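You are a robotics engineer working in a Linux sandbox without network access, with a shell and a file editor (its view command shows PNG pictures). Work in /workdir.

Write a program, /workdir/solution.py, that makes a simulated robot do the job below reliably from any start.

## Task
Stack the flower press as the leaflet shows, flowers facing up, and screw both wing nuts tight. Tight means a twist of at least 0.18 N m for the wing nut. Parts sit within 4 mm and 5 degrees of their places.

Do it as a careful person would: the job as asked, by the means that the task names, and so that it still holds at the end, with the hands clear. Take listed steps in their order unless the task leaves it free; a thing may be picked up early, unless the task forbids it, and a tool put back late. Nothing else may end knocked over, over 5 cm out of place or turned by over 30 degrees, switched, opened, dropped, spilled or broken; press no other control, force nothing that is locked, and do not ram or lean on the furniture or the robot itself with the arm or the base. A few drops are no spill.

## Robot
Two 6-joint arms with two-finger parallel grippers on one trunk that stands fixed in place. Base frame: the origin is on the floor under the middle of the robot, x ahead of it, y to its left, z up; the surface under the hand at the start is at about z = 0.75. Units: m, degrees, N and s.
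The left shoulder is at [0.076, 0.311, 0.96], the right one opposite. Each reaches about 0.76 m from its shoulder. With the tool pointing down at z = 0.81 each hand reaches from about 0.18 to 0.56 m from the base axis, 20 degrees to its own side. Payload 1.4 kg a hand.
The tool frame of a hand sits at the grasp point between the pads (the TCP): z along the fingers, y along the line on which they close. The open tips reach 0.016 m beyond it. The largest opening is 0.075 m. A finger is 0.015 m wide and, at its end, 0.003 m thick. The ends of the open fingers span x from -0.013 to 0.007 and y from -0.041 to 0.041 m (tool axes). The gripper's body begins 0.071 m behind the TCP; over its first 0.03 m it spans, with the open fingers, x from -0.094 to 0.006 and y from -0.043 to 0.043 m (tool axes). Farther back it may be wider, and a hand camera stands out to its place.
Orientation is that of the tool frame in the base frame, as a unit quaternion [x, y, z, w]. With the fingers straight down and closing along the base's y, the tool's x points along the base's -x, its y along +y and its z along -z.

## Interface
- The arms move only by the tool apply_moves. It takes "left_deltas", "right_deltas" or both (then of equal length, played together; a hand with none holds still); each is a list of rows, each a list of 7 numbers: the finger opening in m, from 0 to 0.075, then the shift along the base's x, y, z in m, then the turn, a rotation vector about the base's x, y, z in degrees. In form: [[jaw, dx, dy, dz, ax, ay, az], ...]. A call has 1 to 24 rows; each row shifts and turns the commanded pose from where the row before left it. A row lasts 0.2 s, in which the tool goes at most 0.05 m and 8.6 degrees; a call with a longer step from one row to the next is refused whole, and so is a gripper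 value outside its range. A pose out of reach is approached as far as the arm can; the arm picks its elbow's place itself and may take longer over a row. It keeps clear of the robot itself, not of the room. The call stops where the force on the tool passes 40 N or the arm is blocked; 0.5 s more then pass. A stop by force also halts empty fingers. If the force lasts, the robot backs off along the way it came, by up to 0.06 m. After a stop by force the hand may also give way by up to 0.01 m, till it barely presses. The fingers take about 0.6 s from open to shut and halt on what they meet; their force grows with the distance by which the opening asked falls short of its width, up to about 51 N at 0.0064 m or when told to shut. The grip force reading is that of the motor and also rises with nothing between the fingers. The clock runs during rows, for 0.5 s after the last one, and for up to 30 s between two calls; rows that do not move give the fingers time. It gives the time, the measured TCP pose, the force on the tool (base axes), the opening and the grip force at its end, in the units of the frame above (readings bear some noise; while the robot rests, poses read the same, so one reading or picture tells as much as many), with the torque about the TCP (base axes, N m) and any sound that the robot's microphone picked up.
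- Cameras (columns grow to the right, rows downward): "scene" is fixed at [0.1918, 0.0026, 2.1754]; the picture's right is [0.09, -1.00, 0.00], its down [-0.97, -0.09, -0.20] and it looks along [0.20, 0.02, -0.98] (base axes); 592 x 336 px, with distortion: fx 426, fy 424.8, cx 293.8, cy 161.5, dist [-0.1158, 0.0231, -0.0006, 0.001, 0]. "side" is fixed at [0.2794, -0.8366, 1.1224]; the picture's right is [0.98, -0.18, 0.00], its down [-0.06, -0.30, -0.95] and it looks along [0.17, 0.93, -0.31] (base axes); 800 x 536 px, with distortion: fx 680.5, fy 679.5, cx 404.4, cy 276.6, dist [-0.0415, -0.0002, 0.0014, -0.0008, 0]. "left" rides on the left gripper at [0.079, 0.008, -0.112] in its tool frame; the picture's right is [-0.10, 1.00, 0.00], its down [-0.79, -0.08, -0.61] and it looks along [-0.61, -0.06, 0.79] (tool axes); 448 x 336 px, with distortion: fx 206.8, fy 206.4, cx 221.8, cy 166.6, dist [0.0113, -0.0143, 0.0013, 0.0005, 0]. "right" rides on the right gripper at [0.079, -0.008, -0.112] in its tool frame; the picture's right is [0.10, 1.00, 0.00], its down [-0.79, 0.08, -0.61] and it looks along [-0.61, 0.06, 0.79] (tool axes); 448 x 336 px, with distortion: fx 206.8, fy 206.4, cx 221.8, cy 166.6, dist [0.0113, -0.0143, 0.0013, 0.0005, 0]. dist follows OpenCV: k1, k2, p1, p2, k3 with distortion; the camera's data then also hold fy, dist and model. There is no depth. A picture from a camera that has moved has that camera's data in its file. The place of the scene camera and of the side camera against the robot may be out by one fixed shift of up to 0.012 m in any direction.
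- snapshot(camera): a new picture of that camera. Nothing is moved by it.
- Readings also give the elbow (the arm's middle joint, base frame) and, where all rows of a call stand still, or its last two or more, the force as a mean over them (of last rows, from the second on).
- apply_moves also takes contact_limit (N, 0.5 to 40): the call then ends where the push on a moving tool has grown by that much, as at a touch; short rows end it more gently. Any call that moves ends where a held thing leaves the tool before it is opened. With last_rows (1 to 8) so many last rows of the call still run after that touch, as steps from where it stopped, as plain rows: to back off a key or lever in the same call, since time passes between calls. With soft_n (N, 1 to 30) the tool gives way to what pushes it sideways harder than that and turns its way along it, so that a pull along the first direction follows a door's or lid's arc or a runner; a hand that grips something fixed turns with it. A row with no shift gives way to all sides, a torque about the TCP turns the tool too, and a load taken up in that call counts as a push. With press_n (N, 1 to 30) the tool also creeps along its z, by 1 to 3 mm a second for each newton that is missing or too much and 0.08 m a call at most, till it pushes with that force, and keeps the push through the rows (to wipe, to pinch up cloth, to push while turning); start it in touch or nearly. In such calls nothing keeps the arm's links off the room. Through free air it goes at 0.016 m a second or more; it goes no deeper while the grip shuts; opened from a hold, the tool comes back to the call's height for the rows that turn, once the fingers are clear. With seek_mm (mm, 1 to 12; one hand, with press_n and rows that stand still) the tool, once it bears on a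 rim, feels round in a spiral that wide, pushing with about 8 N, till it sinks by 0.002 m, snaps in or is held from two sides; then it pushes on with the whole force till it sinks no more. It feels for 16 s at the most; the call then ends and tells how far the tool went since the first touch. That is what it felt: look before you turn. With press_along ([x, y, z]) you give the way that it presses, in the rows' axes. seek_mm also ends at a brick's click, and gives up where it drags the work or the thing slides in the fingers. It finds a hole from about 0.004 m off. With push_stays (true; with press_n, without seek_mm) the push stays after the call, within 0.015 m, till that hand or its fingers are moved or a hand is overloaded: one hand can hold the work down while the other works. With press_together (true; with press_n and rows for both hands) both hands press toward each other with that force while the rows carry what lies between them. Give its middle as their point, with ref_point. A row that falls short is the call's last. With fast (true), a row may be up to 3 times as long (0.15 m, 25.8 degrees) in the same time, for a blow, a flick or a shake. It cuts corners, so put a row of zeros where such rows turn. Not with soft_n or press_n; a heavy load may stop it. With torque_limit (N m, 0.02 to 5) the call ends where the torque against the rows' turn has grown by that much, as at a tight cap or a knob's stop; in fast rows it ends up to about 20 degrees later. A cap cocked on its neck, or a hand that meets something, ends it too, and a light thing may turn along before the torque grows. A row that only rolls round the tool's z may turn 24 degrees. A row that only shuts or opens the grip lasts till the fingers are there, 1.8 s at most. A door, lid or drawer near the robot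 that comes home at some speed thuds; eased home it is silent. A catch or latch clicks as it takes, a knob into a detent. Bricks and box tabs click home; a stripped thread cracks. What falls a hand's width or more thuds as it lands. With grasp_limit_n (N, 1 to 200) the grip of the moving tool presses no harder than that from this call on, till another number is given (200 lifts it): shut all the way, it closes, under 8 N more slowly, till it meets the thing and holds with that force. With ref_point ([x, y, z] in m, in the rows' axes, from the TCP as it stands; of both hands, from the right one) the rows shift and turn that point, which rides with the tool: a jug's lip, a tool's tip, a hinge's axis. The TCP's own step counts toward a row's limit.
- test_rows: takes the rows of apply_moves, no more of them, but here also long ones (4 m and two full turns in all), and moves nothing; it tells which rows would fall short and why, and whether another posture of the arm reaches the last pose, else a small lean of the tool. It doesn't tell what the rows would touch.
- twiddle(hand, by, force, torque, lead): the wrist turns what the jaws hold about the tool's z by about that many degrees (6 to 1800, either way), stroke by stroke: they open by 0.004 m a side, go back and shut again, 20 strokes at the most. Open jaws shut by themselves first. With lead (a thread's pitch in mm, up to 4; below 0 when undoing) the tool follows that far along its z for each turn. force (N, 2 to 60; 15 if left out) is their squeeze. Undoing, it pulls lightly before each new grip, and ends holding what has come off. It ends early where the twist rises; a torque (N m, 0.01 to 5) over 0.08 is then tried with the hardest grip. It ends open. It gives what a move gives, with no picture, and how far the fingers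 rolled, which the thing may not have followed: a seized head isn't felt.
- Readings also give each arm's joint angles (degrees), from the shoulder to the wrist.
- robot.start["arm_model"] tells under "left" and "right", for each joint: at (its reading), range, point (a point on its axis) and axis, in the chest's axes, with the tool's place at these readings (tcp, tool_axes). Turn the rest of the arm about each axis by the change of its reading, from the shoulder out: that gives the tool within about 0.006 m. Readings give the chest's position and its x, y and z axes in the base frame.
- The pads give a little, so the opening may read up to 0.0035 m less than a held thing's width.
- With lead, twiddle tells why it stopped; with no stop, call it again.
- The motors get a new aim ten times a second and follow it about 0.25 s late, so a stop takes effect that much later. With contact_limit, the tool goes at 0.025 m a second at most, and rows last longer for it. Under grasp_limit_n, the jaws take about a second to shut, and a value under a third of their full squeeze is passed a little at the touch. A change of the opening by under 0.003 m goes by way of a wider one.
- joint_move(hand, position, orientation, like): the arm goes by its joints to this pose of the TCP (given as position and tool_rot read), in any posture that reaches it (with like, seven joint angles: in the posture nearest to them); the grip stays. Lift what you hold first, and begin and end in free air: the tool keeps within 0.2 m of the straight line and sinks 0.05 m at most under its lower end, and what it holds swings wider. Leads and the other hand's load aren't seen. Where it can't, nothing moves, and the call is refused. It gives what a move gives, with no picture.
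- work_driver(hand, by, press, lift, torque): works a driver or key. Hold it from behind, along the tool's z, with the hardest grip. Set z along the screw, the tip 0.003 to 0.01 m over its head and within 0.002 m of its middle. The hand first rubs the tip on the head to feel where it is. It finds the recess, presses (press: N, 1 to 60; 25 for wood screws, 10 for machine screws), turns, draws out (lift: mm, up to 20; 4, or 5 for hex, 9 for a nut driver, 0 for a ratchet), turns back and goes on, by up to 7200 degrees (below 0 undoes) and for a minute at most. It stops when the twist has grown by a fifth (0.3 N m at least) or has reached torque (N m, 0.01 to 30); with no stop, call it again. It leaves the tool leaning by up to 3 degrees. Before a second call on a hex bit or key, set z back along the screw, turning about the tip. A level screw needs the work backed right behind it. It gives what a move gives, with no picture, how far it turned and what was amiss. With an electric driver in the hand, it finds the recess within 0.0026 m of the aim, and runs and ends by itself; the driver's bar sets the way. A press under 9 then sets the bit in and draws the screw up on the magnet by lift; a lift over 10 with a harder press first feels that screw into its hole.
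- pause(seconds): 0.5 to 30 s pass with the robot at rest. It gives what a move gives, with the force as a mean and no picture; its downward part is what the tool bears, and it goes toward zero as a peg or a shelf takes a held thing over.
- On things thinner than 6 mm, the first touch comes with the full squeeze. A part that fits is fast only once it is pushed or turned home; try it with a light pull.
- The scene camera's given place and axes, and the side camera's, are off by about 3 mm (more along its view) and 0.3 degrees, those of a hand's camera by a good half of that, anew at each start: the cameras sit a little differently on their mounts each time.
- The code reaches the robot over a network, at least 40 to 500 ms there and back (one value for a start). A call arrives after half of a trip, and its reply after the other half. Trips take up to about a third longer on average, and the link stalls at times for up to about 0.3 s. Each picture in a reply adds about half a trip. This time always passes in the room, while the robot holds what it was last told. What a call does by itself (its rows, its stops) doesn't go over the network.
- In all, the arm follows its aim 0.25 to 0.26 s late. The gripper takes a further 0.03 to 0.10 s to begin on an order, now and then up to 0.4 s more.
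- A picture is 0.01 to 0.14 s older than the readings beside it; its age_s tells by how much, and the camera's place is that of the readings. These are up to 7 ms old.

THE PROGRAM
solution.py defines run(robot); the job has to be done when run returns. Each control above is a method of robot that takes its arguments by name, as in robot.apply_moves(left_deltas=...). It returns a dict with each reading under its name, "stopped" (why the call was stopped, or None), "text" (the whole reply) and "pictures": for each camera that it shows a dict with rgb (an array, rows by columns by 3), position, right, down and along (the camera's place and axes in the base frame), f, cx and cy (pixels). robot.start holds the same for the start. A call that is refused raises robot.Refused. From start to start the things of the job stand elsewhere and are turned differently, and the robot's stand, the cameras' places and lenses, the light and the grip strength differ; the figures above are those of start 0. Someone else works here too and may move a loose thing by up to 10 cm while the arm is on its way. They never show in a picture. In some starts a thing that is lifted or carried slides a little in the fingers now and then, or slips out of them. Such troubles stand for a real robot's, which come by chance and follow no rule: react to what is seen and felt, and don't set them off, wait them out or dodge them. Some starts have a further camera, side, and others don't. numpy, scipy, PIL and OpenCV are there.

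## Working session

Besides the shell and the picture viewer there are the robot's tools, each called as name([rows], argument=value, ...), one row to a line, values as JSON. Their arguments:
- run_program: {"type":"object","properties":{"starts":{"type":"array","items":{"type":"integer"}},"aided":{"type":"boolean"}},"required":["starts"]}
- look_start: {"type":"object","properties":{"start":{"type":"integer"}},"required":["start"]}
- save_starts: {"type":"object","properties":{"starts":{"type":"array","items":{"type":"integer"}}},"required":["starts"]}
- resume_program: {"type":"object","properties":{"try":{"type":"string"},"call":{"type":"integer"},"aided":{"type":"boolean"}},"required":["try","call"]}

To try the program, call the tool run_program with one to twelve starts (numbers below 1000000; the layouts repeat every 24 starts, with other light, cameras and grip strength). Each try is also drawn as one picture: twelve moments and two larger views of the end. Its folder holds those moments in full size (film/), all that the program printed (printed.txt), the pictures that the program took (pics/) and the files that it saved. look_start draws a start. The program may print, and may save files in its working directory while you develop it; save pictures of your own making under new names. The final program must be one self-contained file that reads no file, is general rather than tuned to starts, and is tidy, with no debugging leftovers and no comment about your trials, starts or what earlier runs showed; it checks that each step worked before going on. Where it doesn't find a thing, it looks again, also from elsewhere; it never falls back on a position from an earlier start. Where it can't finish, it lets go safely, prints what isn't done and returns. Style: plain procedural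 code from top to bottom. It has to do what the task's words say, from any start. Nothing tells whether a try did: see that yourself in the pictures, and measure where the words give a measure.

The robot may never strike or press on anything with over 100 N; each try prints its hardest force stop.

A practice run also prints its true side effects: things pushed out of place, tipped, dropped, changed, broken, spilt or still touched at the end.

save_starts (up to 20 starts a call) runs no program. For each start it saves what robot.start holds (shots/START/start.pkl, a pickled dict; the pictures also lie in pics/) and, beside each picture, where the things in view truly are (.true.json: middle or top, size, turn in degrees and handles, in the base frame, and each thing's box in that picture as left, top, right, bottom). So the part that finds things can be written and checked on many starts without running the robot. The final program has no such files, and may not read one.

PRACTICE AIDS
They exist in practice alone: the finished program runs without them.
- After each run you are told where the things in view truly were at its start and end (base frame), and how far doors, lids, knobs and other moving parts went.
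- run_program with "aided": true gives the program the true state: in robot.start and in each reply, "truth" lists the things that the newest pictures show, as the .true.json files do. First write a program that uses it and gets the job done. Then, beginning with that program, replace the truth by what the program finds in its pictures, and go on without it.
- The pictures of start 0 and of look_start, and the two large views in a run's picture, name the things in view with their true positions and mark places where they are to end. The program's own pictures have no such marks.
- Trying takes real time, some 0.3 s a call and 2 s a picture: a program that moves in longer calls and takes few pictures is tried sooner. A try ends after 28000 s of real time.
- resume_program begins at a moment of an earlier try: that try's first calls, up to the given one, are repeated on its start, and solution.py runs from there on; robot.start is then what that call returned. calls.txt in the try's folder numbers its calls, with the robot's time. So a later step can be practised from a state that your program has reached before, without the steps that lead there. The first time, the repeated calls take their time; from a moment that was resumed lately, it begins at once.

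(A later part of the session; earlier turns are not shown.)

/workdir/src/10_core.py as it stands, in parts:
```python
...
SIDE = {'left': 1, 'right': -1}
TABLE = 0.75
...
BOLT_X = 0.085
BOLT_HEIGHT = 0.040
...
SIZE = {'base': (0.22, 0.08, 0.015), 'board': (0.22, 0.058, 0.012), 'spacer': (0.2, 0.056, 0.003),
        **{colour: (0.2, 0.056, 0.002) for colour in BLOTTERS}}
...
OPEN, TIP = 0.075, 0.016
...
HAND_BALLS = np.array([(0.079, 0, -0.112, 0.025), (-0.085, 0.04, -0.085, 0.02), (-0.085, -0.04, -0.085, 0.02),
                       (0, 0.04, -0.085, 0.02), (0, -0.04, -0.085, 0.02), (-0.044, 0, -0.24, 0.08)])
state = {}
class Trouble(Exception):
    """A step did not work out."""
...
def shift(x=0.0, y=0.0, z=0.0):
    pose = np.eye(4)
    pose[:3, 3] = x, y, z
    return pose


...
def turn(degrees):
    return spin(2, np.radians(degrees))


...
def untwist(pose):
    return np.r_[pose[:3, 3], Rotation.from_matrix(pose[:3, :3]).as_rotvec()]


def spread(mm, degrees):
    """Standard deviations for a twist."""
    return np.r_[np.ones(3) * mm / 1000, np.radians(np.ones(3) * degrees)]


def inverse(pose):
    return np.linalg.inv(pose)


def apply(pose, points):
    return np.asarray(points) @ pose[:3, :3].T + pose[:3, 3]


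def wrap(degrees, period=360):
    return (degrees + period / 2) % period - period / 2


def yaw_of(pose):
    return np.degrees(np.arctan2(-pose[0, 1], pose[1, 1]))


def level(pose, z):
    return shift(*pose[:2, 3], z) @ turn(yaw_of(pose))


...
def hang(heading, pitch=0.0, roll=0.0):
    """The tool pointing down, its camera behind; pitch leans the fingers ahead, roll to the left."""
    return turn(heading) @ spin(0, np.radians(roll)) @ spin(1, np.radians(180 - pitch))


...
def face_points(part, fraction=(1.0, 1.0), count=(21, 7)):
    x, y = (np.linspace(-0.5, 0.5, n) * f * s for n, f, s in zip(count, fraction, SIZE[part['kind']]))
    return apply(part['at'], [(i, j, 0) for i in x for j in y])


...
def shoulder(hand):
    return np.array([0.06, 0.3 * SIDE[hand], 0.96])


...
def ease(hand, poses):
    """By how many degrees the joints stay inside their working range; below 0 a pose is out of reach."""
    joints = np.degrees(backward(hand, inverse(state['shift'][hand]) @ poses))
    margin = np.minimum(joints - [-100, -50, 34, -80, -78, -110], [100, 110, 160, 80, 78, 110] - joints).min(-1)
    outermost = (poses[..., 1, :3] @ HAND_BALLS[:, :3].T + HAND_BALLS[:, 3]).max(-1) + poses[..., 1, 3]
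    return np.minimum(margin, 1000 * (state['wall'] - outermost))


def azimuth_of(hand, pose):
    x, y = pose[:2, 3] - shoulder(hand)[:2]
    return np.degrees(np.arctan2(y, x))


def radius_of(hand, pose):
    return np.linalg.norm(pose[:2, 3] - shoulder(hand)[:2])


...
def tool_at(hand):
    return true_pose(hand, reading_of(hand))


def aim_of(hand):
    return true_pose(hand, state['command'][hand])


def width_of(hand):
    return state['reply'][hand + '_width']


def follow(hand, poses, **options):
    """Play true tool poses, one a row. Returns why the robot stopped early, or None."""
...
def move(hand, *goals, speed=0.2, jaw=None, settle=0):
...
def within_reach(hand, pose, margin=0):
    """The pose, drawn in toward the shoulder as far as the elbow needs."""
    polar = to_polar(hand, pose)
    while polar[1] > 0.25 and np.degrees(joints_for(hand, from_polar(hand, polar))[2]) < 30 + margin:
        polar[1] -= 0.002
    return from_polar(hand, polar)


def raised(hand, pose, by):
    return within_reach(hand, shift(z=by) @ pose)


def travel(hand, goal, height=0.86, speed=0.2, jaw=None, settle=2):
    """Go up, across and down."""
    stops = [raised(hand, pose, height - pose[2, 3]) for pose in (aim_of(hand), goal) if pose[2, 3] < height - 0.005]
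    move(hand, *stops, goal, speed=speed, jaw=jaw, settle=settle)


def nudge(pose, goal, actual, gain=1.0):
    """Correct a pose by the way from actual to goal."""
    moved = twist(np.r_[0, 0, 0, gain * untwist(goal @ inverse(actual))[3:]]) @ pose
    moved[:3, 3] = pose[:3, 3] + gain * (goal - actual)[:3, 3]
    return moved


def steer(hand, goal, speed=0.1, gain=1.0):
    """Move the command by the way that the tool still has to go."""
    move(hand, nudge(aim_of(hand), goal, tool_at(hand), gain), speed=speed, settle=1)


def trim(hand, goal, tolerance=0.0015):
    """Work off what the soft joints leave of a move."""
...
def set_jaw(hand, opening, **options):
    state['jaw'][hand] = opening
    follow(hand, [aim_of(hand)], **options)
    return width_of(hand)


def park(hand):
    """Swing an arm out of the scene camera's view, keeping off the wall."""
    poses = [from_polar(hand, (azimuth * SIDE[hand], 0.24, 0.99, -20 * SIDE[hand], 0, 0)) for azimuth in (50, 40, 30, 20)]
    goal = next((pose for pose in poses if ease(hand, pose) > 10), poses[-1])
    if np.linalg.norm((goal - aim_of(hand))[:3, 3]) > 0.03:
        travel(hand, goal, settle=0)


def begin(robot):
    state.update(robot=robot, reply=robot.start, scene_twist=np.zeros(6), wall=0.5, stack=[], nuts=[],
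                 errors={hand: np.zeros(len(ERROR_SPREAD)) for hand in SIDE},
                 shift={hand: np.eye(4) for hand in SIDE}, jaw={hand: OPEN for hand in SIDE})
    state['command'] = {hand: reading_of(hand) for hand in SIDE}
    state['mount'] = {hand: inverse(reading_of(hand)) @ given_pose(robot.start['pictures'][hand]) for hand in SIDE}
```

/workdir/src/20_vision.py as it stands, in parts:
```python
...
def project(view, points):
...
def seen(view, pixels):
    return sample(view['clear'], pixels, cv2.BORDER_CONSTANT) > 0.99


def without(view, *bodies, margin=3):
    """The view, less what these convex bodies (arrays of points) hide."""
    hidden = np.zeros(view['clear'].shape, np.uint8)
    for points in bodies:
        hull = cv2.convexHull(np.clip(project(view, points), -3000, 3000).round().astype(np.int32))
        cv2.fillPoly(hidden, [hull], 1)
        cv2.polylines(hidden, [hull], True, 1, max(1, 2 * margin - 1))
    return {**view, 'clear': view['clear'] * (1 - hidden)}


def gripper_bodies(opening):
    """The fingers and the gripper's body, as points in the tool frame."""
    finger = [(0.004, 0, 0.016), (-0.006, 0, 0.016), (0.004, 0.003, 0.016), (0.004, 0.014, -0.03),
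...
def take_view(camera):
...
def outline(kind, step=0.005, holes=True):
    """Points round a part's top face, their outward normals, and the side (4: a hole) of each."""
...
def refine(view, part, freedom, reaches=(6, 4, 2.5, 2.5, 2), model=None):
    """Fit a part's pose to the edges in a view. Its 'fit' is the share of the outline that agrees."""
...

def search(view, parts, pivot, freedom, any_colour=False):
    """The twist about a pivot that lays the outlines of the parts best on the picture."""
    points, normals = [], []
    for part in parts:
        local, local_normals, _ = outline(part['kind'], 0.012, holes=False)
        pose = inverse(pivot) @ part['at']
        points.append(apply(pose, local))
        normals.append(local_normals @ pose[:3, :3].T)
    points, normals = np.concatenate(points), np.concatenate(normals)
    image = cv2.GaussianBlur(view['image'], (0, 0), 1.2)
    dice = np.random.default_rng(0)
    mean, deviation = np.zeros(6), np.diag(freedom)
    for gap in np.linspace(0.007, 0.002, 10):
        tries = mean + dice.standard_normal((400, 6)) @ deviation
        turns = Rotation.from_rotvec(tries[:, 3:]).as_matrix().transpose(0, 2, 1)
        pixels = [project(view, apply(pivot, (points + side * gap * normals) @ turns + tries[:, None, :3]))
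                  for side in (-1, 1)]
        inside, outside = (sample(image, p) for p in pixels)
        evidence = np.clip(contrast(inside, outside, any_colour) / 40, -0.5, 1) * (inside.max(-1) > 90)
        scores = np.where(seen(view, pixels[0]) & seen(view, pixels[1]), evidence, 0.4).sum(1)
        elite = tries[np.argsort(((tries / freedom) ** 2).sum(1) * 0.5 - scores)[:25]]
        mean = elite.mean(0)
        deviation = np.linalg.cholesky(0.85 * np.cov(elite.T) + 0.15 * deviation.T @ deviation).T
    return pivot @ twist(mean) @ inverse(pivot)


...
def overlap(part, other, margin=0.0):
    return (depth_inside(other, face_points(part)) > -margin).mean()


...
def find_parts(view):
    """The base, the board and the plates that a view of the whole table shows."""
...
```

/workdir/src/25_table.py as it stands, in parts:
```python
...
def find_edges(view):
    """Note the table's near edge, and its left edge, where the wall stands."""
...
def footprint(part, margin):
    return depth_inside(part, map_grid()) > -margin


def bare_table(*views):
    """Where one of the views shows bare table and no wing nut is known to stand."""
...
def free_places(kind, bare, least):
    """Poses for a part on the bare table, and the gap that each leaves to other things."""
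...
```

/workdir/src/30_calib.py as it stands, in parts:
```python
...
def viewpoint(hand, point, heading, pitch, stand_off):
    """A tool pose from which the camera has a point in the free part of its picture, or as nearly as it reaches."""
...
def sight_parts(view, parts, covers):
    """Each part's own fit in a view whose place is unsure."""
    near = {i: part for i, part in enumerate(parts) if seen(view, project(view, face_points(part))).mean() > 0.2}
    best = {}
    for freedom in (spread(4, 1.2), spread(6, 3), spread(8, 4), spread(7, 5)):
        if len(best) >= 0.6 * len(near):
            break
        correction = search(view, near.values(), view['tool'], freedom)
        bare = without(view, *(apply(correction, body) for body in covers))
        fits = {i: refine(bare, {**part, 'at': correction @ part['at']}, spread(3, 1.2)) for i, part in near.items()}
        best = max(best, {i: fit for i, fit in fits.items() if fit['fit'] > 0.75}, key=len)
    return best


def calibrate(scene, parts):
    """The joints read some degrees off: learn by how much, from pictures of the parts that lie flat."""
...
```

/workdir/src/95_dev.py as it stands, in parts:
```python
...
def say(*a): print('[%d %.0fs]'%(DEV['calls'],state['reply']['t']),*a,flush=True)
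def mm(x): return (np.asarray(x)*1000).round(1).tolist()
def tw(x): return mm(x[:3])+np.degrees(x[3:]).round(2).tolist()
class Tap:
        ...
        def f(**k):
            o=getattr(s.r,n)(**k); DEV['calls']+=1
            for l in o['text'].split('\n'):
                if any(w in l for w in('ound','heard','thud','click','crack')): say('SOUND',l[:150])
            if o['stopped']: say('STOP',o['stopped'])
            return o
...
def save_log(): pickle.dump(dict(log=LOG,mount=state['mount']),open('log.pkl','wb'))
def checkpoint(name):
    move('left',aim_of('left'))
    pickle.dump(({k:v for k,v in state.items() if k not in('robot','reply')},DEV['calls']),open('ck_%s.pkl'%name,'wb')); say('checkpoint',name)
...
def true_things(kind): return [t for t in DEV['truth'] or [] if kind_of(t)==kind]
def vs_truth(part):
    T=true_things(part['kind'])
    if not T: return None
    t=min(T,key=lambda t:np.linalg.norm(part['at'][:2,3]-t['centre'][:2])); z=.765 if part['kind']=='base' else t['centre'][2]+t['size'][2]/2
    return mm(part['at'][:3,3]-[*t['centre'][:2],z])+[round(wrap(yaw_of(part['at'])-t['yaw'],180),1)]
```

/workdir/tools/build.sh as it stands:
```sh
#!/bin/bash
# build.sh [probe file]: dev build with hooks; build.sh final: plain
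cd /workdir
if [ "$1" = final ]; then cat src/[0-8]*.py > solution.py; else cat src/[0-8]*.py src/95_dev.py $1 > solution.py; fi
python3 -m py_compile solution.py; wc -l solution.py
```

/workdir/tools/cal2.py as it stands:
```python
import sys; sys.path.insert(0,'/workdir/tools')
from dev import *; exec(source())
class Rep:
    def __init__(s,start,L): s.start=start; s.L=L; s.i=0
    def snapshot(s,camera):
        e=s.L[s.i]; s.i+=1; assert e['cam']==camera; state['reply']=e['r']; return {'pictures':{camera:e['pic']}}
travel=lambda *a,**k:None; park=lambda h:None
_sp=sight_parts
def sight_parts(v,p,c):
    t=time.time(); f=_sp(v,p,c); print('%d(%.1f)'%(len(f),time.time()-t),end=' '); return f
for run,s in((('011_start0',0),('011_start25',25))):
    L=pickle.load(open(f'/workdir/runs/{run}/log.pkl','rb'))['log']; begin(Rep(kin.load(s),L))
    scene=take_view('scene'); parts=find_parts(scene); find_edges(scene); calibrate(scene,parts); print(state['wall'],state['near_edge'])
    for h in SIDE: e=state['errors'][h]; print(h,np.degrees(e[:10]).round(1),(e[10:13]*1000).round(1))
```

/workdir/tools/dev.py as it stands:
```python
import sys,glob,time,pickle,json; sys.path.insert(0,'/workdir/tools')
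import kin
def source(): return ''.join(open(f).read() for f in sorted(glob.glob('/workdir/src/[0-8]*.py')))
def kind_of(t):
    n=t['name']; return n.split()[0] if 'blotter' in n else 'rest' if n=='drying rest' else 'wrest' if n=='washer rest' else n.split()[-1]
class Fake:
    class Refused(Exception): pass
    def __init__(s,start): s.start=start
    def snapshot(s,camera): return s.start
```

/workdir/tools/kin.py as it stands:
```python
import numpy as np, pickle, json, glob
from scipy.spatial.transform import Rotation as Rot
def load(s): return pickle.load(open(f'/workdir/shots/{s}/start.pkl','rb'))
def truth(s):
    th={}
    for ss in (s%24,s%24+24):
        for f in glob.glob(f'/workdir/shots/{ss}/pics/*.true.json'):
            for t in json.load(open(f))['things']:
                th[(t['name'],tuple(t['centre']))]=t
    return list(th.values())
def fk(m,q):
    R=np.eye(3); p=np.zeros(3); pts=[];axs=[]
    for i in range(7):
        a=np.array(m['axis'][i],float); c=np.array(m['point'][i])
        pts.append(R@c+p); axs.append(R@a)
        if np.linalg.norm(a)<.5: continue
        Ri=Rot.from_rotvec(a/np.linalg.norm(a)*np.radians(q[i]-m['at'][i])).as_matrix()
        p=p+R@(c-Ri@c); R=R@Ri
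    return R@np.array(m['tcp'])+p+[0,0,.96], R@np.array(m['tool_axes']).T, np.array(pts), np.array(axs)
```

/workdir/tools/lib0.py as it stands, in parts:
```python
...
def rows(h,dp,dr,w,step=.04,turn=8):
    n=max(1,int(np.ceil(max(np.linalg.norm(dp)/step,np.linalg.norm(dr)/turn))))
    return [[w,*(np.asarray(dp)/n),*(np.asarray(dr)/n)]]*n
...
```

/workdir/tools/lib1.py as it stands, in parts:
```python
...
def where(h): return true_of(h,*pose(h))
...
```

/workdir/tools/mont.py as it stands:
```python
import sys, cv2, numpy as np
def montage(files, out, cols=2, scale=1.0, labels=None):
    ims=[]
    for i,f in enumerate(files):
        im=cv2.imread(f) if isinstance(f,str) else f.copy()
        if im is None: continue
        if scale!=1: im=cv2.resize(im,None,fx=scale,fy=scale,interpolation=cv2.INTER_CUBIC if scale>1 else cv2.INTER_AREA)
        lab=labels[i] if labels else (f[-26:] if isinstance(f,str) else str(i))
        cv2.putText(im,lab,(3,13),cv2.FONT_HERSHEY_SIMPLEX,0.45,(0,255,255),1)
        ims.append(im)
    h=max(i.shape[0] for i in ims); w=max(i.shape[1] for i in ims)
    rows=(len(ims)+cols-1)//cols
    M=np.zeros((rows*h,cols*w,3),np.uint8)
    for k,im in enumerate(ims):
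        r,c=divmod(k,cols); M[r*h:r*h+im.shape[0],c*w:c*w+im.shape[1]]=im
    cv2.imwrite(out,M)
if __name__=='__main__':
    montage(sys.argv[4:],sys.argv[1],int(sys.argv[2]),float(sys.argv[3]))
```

```bash
cd /workdir; cat >> tools/dev.py <<'E'
def overlay(G,view,parts,scale=2,colour=(0,0,255),im=None):
    import cv2,numpy as np
    if im is None:
        im=view['image'][...,::-1].copy(); im[view['clear']<.5]*=.6; im=cv2.resize(im.astype(np.uint8),None,fx=scale,fy=scale,interpolation=cv2.INTER_CUBIC)
    for p in parts:
        for u in G['project'](view,G['apply'](p['at'],G['outline'](p['kind'])[0])):
            if abs(u).max()<3000: cv2.circle(im,tuple((((u+.5)*scale-.5)*16).astype(int)),16,colour,-1,cv2.LINE_AA,4)
    return im
E
cat >> tools/cal2.py <<'E'
from mont import montage
ims=[]
for i in(2,3):
    state['robot'].i=i; v=take_view('left'); P=[p for p in parts if p['kind']=='spacer']
    F=[refine(v,p,spread(3,1.2)) for p in P]; print([(round(f['fit'],2),f['sides'].round(1)) for f in F])
    ims.append(overlay(globals(),v,F,colour=(0,255,0),im=overlay(globals(),v,P)))
montage(ims,'/workdir/view/a.png',2,1)
E
python3 tools/cal2.py | tail -2
```

```text
[(np.float64(0.78), array([0.2, nan, 1. , 1. , 0.2])), (np.float64(0.78), array([0.2, nan, 1. , 1. , 0. ])), (np.float64(0.62), array([0.3, 0. , 0.9, 0.9, 0.2])), (np.float64(0.77), array([0. , nan, 1. , 0.9, 0.2]))]
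[(np.float64(0.76), array([0.2, nan, 1. , 1. , 0. ])), (np.float64(0.81), array([0.1, nan, 1. , 1. , nan])), (np.float64(0.85), array([nan, nan, 0.8, 1. , 0.2])), (np.float64(0.58), array([0.2, 0. , 0.9, 0.9, 0.1]))]
```

View /workdir/view/a.png

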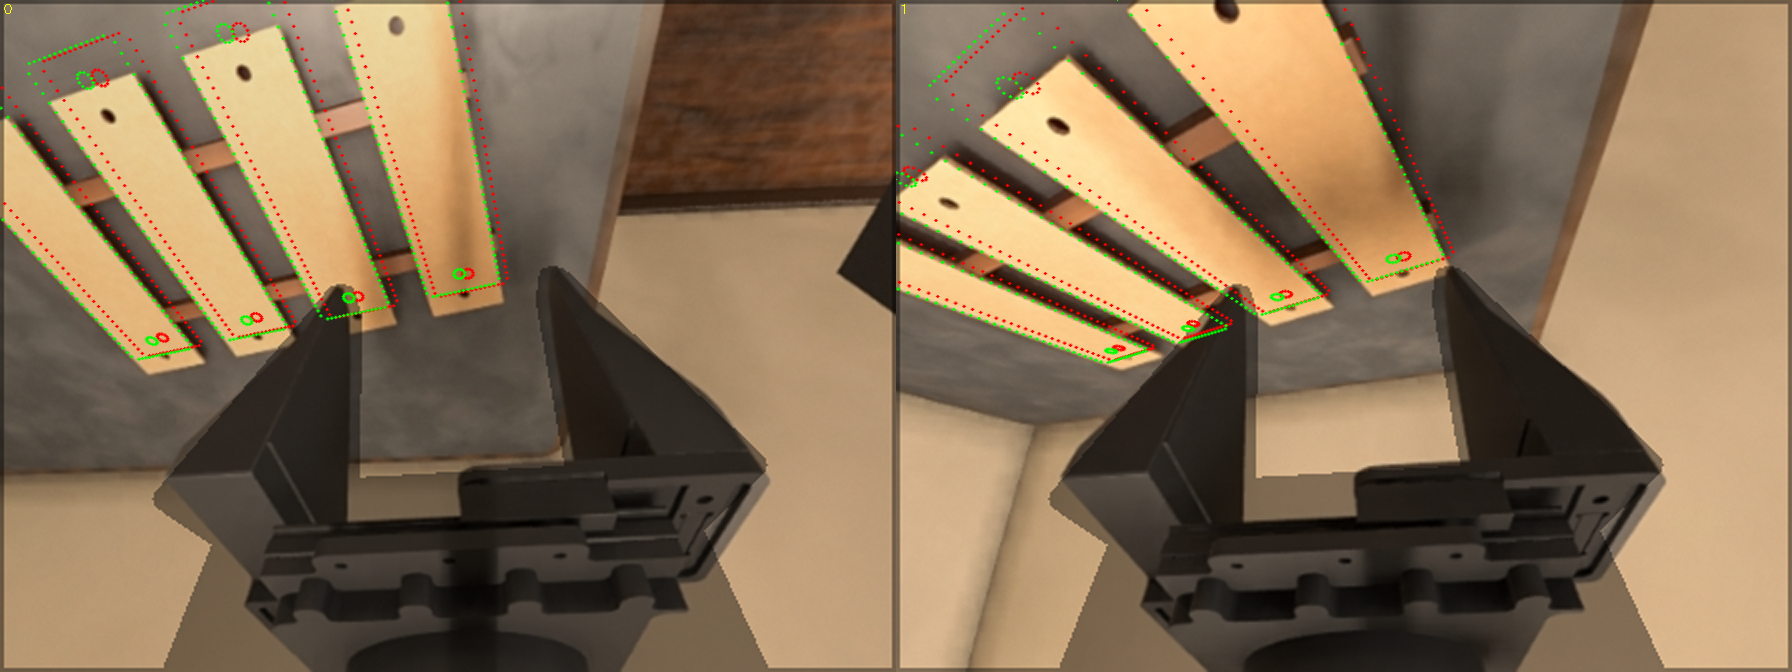

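```bash
cd /workdir; python3 - <<'E'
p='src/30_calib.py'; s=open(p).read()
s=s.replace("(spread(4, 1.2), spread(6, 3), spread(8, 4), spread(7, 5))","(spread(4, 1.2), spread(8, 3), spread(16, 2), spread(12, 4))")
s=s.replace("if fit['fit'] > 0.75}","if sound(fit)}")
open(p,'w').write(s)
p='src/20_vision.py'; s=open(p).read()
s=s.replace('''def search(''','''def sound(fit, least=0.75):
    return fit['fit'] > least and not np.any(fit['sides'][:4] < 0.35)


def search(''')
s=s.replace('''    points, normals = [], []
    for part in parts:
        local, local_normals, _ = outline(part['kind'], 0.012, holes=False)
''','''    points, normals = [], []
    for part in parts:
        local, local_normals, sides = outline(part['kind'], 0.012, holes=False)
        local, local_normals = (np.r_[rows, rows[sides < 2]] for rows in (local, local_normals))
''')
s=s.replace("np.linspace(0.007, 0.002, 10)","np.linspace(max(0.007, freedom[0]), 0.002, 12)")
open(p,'w').write(s)
E
python3 tools/cal2.py | head -6
```

```text
4(0.9) 4(1.1) 2(4.2) 2(0.6) 3(0.8) 5(1.2) 4(0.9) 2(0.4) 2(0.5) 4(1.0) 2(0.5) 1(0.3) 1(0.2) 2(0.6) 2(0.5) 4(1.0) 2(0.5) 4(1.0) 4(0.8) 2(0.6) 0.6340000000000001 0.30600000000000005
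left [ 0.4 -1.4  0.7 -0.  -1.4 -3.3  0.9 -0.6  0.3  0.1] [0.2 2.1 0.1]
right [ 0.4 -0.1 -0.1  0.7 -1.1 -1.2  0.2  0.1  0.7 -0.5] [ 2.  -1.7  4.8]
4(0.9) 0(3.6) 0(3.5) 2(0.5) 4(1.0) 6(1.5) 5(1.3) 2(0.6) 2(0.6) 6(1.4) 6(1.7) 2(0.5) 2(0.4) 3(0.7) 5(1.5) 5(1.3) 3(0.8) 4(1.0) 5(1.0) 6(1.4) 0.6440000000000001 0.30800000000000005
left [-0.2 -0.5  0.3 -1.8  1.3  2.1  0.3 -0.   0.6 -0.4] [-1.  -2.3  2.1]
right [ 0.6 -0.6  0.2 -0.  -0.8  0.8  0.6 -0.2  0.5 -0.7] [ 0.1 -5.9  3. ]
```

```bash
cd /workdir; python3 - <<'E'
s=open('tools/cal2.py').read().split('from mont')[0]
s=s.replace("t=time.time(); f=_sp(v,p,c)","t=time.time(); f=_sp(v,p,c); ALL.append((v,p,c))").replace("_sp=sight","ALL=[]; _sp=sight").replace("(('011_start0',0),('011_start25',25))","[('011_start25',25)]")
s+='''
from mont import montage
ims=[]
for v,P,c in ALL[1:3]:
    near=[p for p in P if seen(v,project(v,face_points(p))).mean()>.2]
    C=search(v,near,v['tool'],spread(8,3)); Q=[{**p,'at':C@p['at']} for p in near]; v=without(v,*(apply(C,b) for b in c))
    F=[refine(v,p,spread(3,1.2)) for p in Q]; print([(f['kind'],round(f['fit'],2),f['sides'].round(1)) for f in F])
    ims.append(overlay(globals(),v,F,colour=(0,255,0),im=overlay(globals(),v,near)))
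montage(ims,'/workdir/view/a.png',2,.8)
'''
open('tools/cal3.py','w').write(s)
E
python3 tools/cal3.py | tail -2
```

```text
[('spacer', np.float64(0.0), array([nan, nan, nan, nan, nan])), ('spacer', np.float64(0.0), array([nan, nan, nan, nan, nan])), ('spacer', np.float64(0.0), array([nan, nan, nan, nan, nan])), ('spacer', np.float64(0.0), array([nan, nan, nan, nan, nan]))]
[('spacer', np.float64(0.0), array([nan, nan, nan, nan, nan])), ('spacer', np.float64(0.0), array([nan, nan, nan, nan, nan])), ('spacer', np.float64(0.0), array([nan, nan, nan, nan, nan])), ('spacer', np.float64(0.0), array([nan, nan, nan, nan, nan]))]
```

View /workdir/view/a.png

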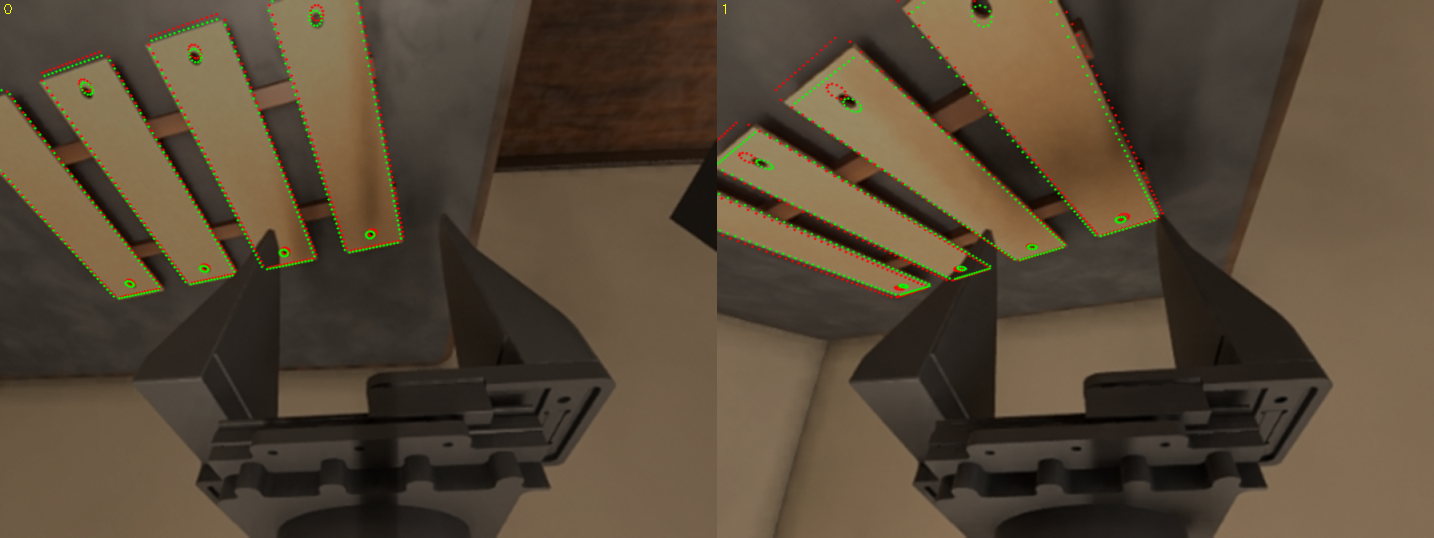

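```bash
cd /workdir; python3 - <<'E'
p='src/20_vision.py'; s=open(p).read()
a=s.index("    for points in bodies:"); b=s.index("        cv2.fillPoly(hidden")
s=s[:a]+'''    for points in bodies:
        depth = apply(inverse(view['at']), points)[:, 2] - 0.01
        front, behind = np.flatnonzero(depth > 0), np.flatnonzero(depth <= 0)
        if not len(front):
            continue
        cuts = [(points[i] * depth[j] - points[j] * depth[i]) / (depth[j] - depth[i]) for i in front for j in behind]
        pixels = project(view, np.array([*points[front], *cuts]))
        hull = cv2.convexHull(pixels.round().astype(np.int32))
'''+s[b:]
open(p,'w').write(s)
E
python3 tools/cal2.py | head -6
cat > src/40_handle.py <<'E'
# ---------------------------------------------------------------- handling flat parts

def survey():
    """With both arms out of the way, look over the whole table."""
    for hand in SIDE:
        park(hand)
    view = take_view('scene')
    return view, find_parts(view)


def stack_height():
    return sum(SIZE[kind][2] for kind in state['stack'])


def base_part():
    return {'kind': 'base', 'at': state['base']}


def stack_body():
    """The corners of a box round what is stacked on the base."""
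    length, width, _ = SIZE[state['stack'][-1]]
    box = itertools.product((-length / 2, length / 2), (-width / 2, width / 2), (0, stack_height()))
    return apply(state['base'], np.array(list(box)) * [1.01, 1.04, 1])


def clear_of_press(poses, balls=HAND_BALLS):
    """Whether balls on the hand stay off the bolts and the stack, for an array of tool poses."""
    local = (inverse(state['base']) @ poses)[..., None, :3, :]
    centres = (local[..., :3] @ balls[:, :3, None])[..., 0] + local[..., 3]
    beyond = np.maximum(np.abs(centres) - [0.11, 0.03, BOLT_HEIGHT], 0)
    return (np.linalg.norm(beyond, axis=-1) > balls[:, 3]).all(-1)


def grip_on(end, pitch, roll, along=-0.078):
    """A tool pose in a flat part's frame: the fingers beside it, near the end that is under the camera."""
    depth = 0.0072 + 0.00012 * abs(roll) - 0.004 * abs(np.sin(np.radians(pitch)))
    return turn(end) @ shift(along, 0, -depth) @ hang(0, pitch, roll) @ shift(z=-TIP)


def grip_choices(rolls=(0, 4, -4, 8, -8), pitches=(0, 10, -10, 20, 30)):
    """The grips on a flat part, and what speaks against each."""
    choices = list(itertools.product((0, 180), pitches, rolls))
    return (np.array([grip_on(*choice) for choice in choices]),
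            np.array([0.12 * abs(pitch) + 0.8 * abs(roll) for _, pitch, roll in choices]))


def comfort(hand, poses, rise):
    """How well a hand reaches poses and the way above them: 0 at best, very low where it does not."""
    margin = np.minimum(ease(hand, poses), ease(hand, shift(z=rise) @ poses))
    return np.where(margin > 0, np.minimum(margin, 14) - 14, -1000)


def look_at(hand, part, freedom, hidden=()):
    """Fit a part in a new picture of a hand's camera; None if it is not there."""
    view = without(take_view(hand), *hidden)
    fit = refine(view, part, freedom)
    for widen in (1, 2):
        if not sound(fit):
            correction = search(view, [part], part['at'], freedom * widen)
            fit = refine(view, {**part, 'at': correction @ part['at']}, freedom)
    return fit if sound(fit, 0.65) else None


def inspect(hand, part, grip):
    """From above the place of a grip, find just where a part lies."""
    for rise, back in ((0.07, 0.0), (0.12, 0.03)):
        hover = shift(z=rise) @ part['at'] @ grip @ shift(x=back)
        travel(hand, within_reach(hand, hover), jaw=OPEN)
        fit = look_at(hand, part, spread([5, 5, 6], [6, 4, 2]))
        if fit:
            return fit
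    raise Trouble(f"the {part['kind']} is not where it was seen")


def close_on(hand, goal, opening, widths):
    """Come down on a thing with open fingers, shut them and check the width of what they hold."""
    move(hand, raised(hand, goal, 0.024), jaw=opening, speed=0.12, settle=1)
    trim(hand, raised(hand, goal, 0.019), 0.002)
    steer(hand, shift(z=0.001) @ goal)
    trim(hand, goal, 0.002)
    if tool_at(hand)[2, 3] > goal[2, 3] + 0.004:
        raise Trouble('the fingers landed on something')
    if not widths[0] < set_jaw(hand, 0.0) < widths[1]:
        raise Trouble('the fingers closed on the wrong width')


def rise(hand, by, jaw=None):
    move(hand, raised(hand, aim_of(hand), by), speed=0.1, jaw=jaw, settle=1)


def held_fit(view):
    """Where the flat part in the fingers is; it may have slid."""
    held = state['held']
    part = {'kind': held['kind'], 'at': view['tool'] @ held['at']}
    if width_of(view['camera']) < 0.045:
        raise Trouble(f"the {held['kind']} slipped out of the fingers")
    fit = refine(view, part, spread([3, 1.5, 4], [1.5, 3, 0.8]), (4, 2.5, 2, 2))
    if not sound(fit):
        correction = search(view, [part], view['tool'], spread([10, 1, 3], [2, 6, 1]), any_colour=True)
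        fit = refine(view, {**part, 'at': correction @ part['at']}, spread([3, 1.5, 4], [1.5, 3, 0.8]))
    if not sound(fit, 0.5):
        raise Trouble(f"the {held['kind']} is not seen in the fingers")
    held['at'] = inverse(view['tool']) @ fit['at']
    return fit


def pick_up(hand, part, grip):
    """Take a flat part. In the hand, its x points away from the camera."""
    end = turn(0 if grip[0, 0] < 0 else 180)
    close_on(hand, part['at'] @ grip, 0.07, (0.05, 0.061))
    state['held'] = {'kind': part['kind'], 'hand': hand, 'from': part['at'] @ end,
                     'at': inverse(tool_at(hand)) @ part['at'] @ end}
    state['held']['at'][1, 3] = (inverse(grip) @ end)[1, 3]
    rise(hand, 0.05)
    held_fit(take_view(hand))


def let_go(hand, opening=0.07):
    set_jaw(hand, opening)
    state['held'] = None
    rise(hand, 0.06)


def put_down(hand, place):
    """Lay the held part at a place."""
    goal = place @ inverse(state['held']['at'])
    travel(hand, raised(hand, goal, 0.03), speed=0.15)
    trim(hand, raised(hand, goal, 0.02), 0.003)
    steer(hand, goal, speed=0.05)
    let_go(hand)


def drag(hand, part, way):
    """Pull a flat part along with the tips of the shut fingers, leaning as far as the reach needs."""
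    start = shift(*part['at'][:3, 3])
    leans = itertools.product((25, 35, 42, 48, 54), (80, -80))
    poses = [start @ hang(azimuth_of(hand, start) + side, 0, -np.sign(side) * lean) @ shift(z=-TIP) for lean, side in leans]
    poses = np.array([[pose, shift(*way) @ pose] for pose in poses])
    scores = (comfort(hand, poses, 0.02) - 1000 * ~clear_of_press(poses)).min(1) - 0.1 * np.arange(len(poses))
    if scores.max() < -100:
        raise Trouble(f"the {part['kind']} is out of reach")
    touch = poses[scores.argmax(), 0]
    travel(hand, raised(hand, touch, 0.03), jaw=0.0)
    trim(hand, raised(hand, touch, 0.012), 0.003)
    pressed = shift(z=-0.013) @ nudge(aim_of(hand), touch, tool_at(hand))
    move(hand, pressed, speed=0.05, settle=1)
    pressed[2, 3] = min(pressed[2, 3], touch[2, 3] - 0.010)
    follow(hand, [shift(*way * t) @ pressed for t in np.linspace(0, 1, int(np.linalg.norm(way) / 0.006) + 2)])
    for _ in range(2):
        left = (touch[:2, 3] + way - tool_at(hand)[:2, 3]) @ way / (way @ way)
        move(hand, shift(*way * max(left, 0)) @ aim_of(hand), speed=0.04, settle=1)
    move(hand, shift(z=0.05) @ tool_at(hand), speed=0.1)
E
cat > src/45_arrange.py <<'E'
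# ---------------------------------------------------------------- making room to work

def bolt_tip(base, side):
    return base @ shift(side * BOLT_X, 0, BOLT_HEIGHT)


def locate_base(hand):
    """Look at the base from above with a hand's camera."""
    hidden = [stack_body()] if state['stack'] else []
    for heading, stand_off in ((0, 0.22), (40, 0.26), (-40, 0.26)):
        travel(hand, viewpoint(hand, state['base'][:3, 3], heading, 15, stand_off), height=0.88)
        fit = look_at(hand, base_part(), spread([8, 8, 1.5], [0.5, 0.5, 4]), hidden)
        if fit:
            state['base'] = level(fit['at'], TABLE + SIZE['base'][2])
            return
    raise Trouble('the base is not where it was seen')


def work_costs(bases):
    """What speaks against each place for the base: both hands lay plates on it, and either turns each nut."""
    grips, strains = grip_choices(rolls=(0,), pitches=(0, 10, 20, 30))
    cost = sum((2 * strains - comfort(hand, bases[:, None] @ grips, 0.06)).min(1) for hand in SIDE)
    for side in (1, -1):
        tips = bolt_tip(bases, side)[:, :2, 3]
        radius = np.min([np.linalg.norm(tips - (state['shift'][hand][:2, 3] + shoulder(hand)[:2]), axis=1)
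                         for hand in SIDE], axis=0)
        cost += 250 * np.maximum(radius - 0.45, 0) + 1000 * np.maximum(radius - 0.52, 0) + 500 * np.maximum(0.3 - radius, 0)
    return cost


def plan_carry(goal):
    """The best way to carry the base by a bolt: its score, the hand, the grip and the pose to reach."""
    height = stack_height() + 0.004
    options = []
    for hand, side in itertools.product(SIDE, (1, -1)):
        heading = azimuth_of(hand, bolt_tip(state['base'], side)) - yaw_of(state['base'])
        leans = list(itertools.product(range(-75, 76, 15), (0, 15, 28, 38, 45)))
        grips = np.array([shift(side * BOLT_X, 0, height + 0.0004 * max(pitch - 30, 0)) @ hang(heading + sway, pitch)
                          @ shift(z=-TIP) for sway, pitch in leans])
        first = comfort(hand, state['base'] @ grips, 0.03) - [0.1 * pitch + 0.01 * abs(sway) for sway, pitch in leans]
        for end in (goal, goal @ turn(180)):
            scores = first + comfort(hand, end @ grips, 0.05) - 0.06 * abs(wrap(yaw_of(end) - yaw_of(state['base'])))
            options.append((scores.max(), hand, grips[scores.argmax()], end))
    return max(options, key=lambda option: option[0])


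def choose_work_place(bare):
    """The place for the base that suits the work best, and what speaks against it."""
    places, gaps = free_places('base', bare, 0.011)
    middle = (places[:, 0, 3] < 0.6) & (np.abs(places[:, 1, 3]) < 0.25)
    places, gaps = places[middle], gaps[middle]
    turned = np.abs(wrap(np.degrees(np.arctan2(places[:, 1, 0], places[:, 0, 0])) - yaw_of(state['base']), 180))
    costs = (work_costs(places) + 300 * np.maximum(0.03 - gaps, 0) + 0.03 * turned
             + 15 * np.linalg.norm(places[:, :2, 3] - state['base'][:2, 3], axis=1))
    for index in np.argsort(costs)[:200:5]:
        if plan_carry(places[index])[0] > -100:
            return places[index], costs[index]
    raise Trouble('there is no place for the base that both hands reach')


def carry_base(goal):
    """Lift the base by one of its bolts, over whatever stands in the way, and set it down at a goal."""
    _, hand, grip, end = plan_carry(goal)
    travel(hand, raised(hand, state['base'] @ grip, 0.075), height=0.88, jaw=OPEN)
    fit = look_at(hand, base_part(), spread([6, 6, 1.5], [0.5, 0.5, 3]), [stack_body()] if state['stack'] else [])
    if not fit:
        raise Trouble('the base is not where it was seen')
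    state['base'] = level(fit['at'], state['base'][2, 3])
    close_on(hand, state['base'] @ grip, 0.04, (0.0015, 0.009))
    grip = inverse(state['base']) @ tool_at(hand)
    state['held'] = {'kind': 'base', 'hand': hand}
    rise(hand, 0.06)
    move(hand, raised(hand, end @ grip, 0.06), speed=0.08, settle=2)
    for height in (0.025, 0.018, 0.0):
        steer(hand, shift(z=height) @ end @ grip, speed=0.04)
    trim(hand, end @ grip, 0.003)
    state['base'] = level(tool_at(hand) @ inverse(grip), state['base'][2, 3])
    move(hand, shift(z=-0.002) @ tool_at(hand), speed=0.05)
    let_go(hand, 0.04)
    locate_base(hand)


def pull_closer(hand, part, others):
    """Drag a part across its length toward the arm, as far as it is needed and the way is free."""
    across = part['at'][:2, 1] * np.sign(part['at'][:2, 1] @ (shoulder(hand)[:2] - part['at'][:2, 3]))
    way = 0.0
    while way < 0.3:
        moved = {**part, 'at': shift(*across * (way + 0.005)) @ part['at']}
        if radius_of(hand, moved['at']) < 0.44 or any(overlap(moved, other, 0.022) > 0 for other in others):
            break
        way += 0.005
    if way > 0.01:
        drag(hand, part, across * way)
    return way > 0.01


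def clear_board(board, bare):
    """Take the board off the blotters and lay it on the bare table."""
    hand = 'right' if board['at'][1, 3] < 0.1 else 'left'
    travel(hand, viewpoint(hand, board['at'][:3, 3], 0, 20, 0.22), jaw=OPEN)
    board = look_at(hand, board, spread([6, 6, 8], [8, 5, 2])) or board
    places, gaps = free_places('board', bare, 0.016)
    costs = 300 * np.maximum(0.035 - gaps, 0) + 20 * np.abs(places[:, 1, 3] + 0.45)
    order = np.argsort(costs)[:1500]
    places, costs = np.r_[places[order], places[order] @ turn(180)], np.tile(costs[order], 2)
    grips, strains = grip_choices(rolls=(0, 5, -5, 10, -10))
    first = comfort(hand, board['at'] @ grips, 0.02) - strains + 100 * ((board['at'] @ grips)[:, 2, 3] - TABLE)
    first -= 1000 * ~clear_of_press(board['at'] @ grips)
    if first.max() < -100:
        drag(hand, board, 0.06 * (shoulder(hand)[:2] - board['at'][:2, 3]) / radius_of(hand, board['at']))
        return
    level_grips = np.array([grip_on(0, 0, 0), grip_on(180, 0, 0), grip_on(0, 20, 0), grip_on(180, 20, 0)])
    costs -= comfort(hand, places[:, None] @ level_grips, 0.03).mean(1) / 100
    scores = first + comfort(hand, places[:, None] @ grips, 0.03) - costs[:, None]
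    place, grip = np.unravel_index(scores.argmax(), scores.shape)
    if scores.max() < -100:
        raise Trouble('there is no free place for the board')
    pick_up(hand, inspect(hand, board, grips[grip]), grips[grip])
    put_down(hand, places[place] @ turn(0 if grips[grip][0, 0] < 0 else 180))
E
cat > probes/arr.py <<'E'
def show_parts(parts): say([(p['kind'],int(p['covered'])) for p in parts])
_la=look_at
def look_at(hand,part,freedom,hidden=()):
    f=_la(hand,part,freedom,hidden); say('look',hand,part['kind'],f and ('%.2f'%f['fit'],tw(untwist(inverse(part['at'])@f['at'])),vs_truth(f))); return f
_pc=plan_carry
def run(robot):
    begin(Tap(robot))
    try:
        scene,parts=survey(); find_edges(scene); scene,parts=survey(); show_parts(parts)
        calibrate(scene,parts)
        scene,parts=survey(); state['base']=level(next(p for p in parts if p['kind']=='base')['at'],.765)
        state['nuts']=[shift(*t['centre'][:2],TABLE) for t in true_things('nut')]
        checkpoint('cal')
        board=next(p for p in parts if p['kind']=='board')
        bare=bare_table(scene); t0=time.process_time()
        goal,cost=choose_work_place(bare|footprint(base_part(),.012)|footprint(board,.012)); say('goal',mm(goal[:2,3]),yaw_of(goal),cost,'cpu',time.process_time()-t0)
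        clear_board(board,bare&~footprint({'kind':'base','at':goal},.02))
        scene,parts=survey(); show_parts(parts)
        goal,cost=choose_work_place(bare_table(scene)|footprint(base_part(),.012)); say('goal',mm(goal[:2,3]),yaw_of(goal),cost)
        carry_base(goal); say('base',mm(state['base'][:2,3]),yaw_of(state['base']))
        scene,parts=survey(); show_parts(parts); checkpoint('arr')
    finally: save_log()
E
sed -i 's/stack=\[\], nuts=\[\],/stack=[], nuts=[], held=None,/' src/10_core.py; tools/build.sh probes/arr.py
```

```text
4(0.9) 4(0.9) 4(0.9) 2(0.5) 3(0.7) 5(1.3) 4(0.9) 2(0.5) 2(0.5) 4(0.9) 2(0.5) 1(0.2) 1(0.2) 2(0.5) 2(0.5) 4(1.1) 2(0.5) 4(1.3) 4(1.0) 2(0.6) 0.6340000000000001 0.30600000000000005
left [ 0.4 -1.5  0.7 -0.  -1.5 -3.3  0.9 -0.6  0.3  0. ] [0.2 2.1 0.2]
right [ 0.4 -0.1 -0.1  0.7 -1.1 -1.2  0.2  0.1  0.7 -0.5] [ 2.  -1.7  4.8]
4(0.9) 4(0.8) 4(0.8) 2(0.4) 4(0.8) 6(1.4) 5(1.1) 2(0.7) 2(0.6) 6(1.6) 6(1.4) 2(0.5) 2(0.5) 3(0.8) 5(1.2) 5(1.1) 3(0.8) 4(1.1) 5(1.3) 6(1.8) 0.6440000000000001 0.30800000000000005
left [-0.2 -0.4  0.2 -1.8  1.2  2.1  0.2  0.3  0.4 -0.5] [-1.1 -2.3  2.1]
right [ 0.6 -0.6  0.2 -0.  -0.8  0.8  0.6 -0.2  0.5 -0.7] [ 0.1 -5.9  3.1]
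1174 solution.py
```

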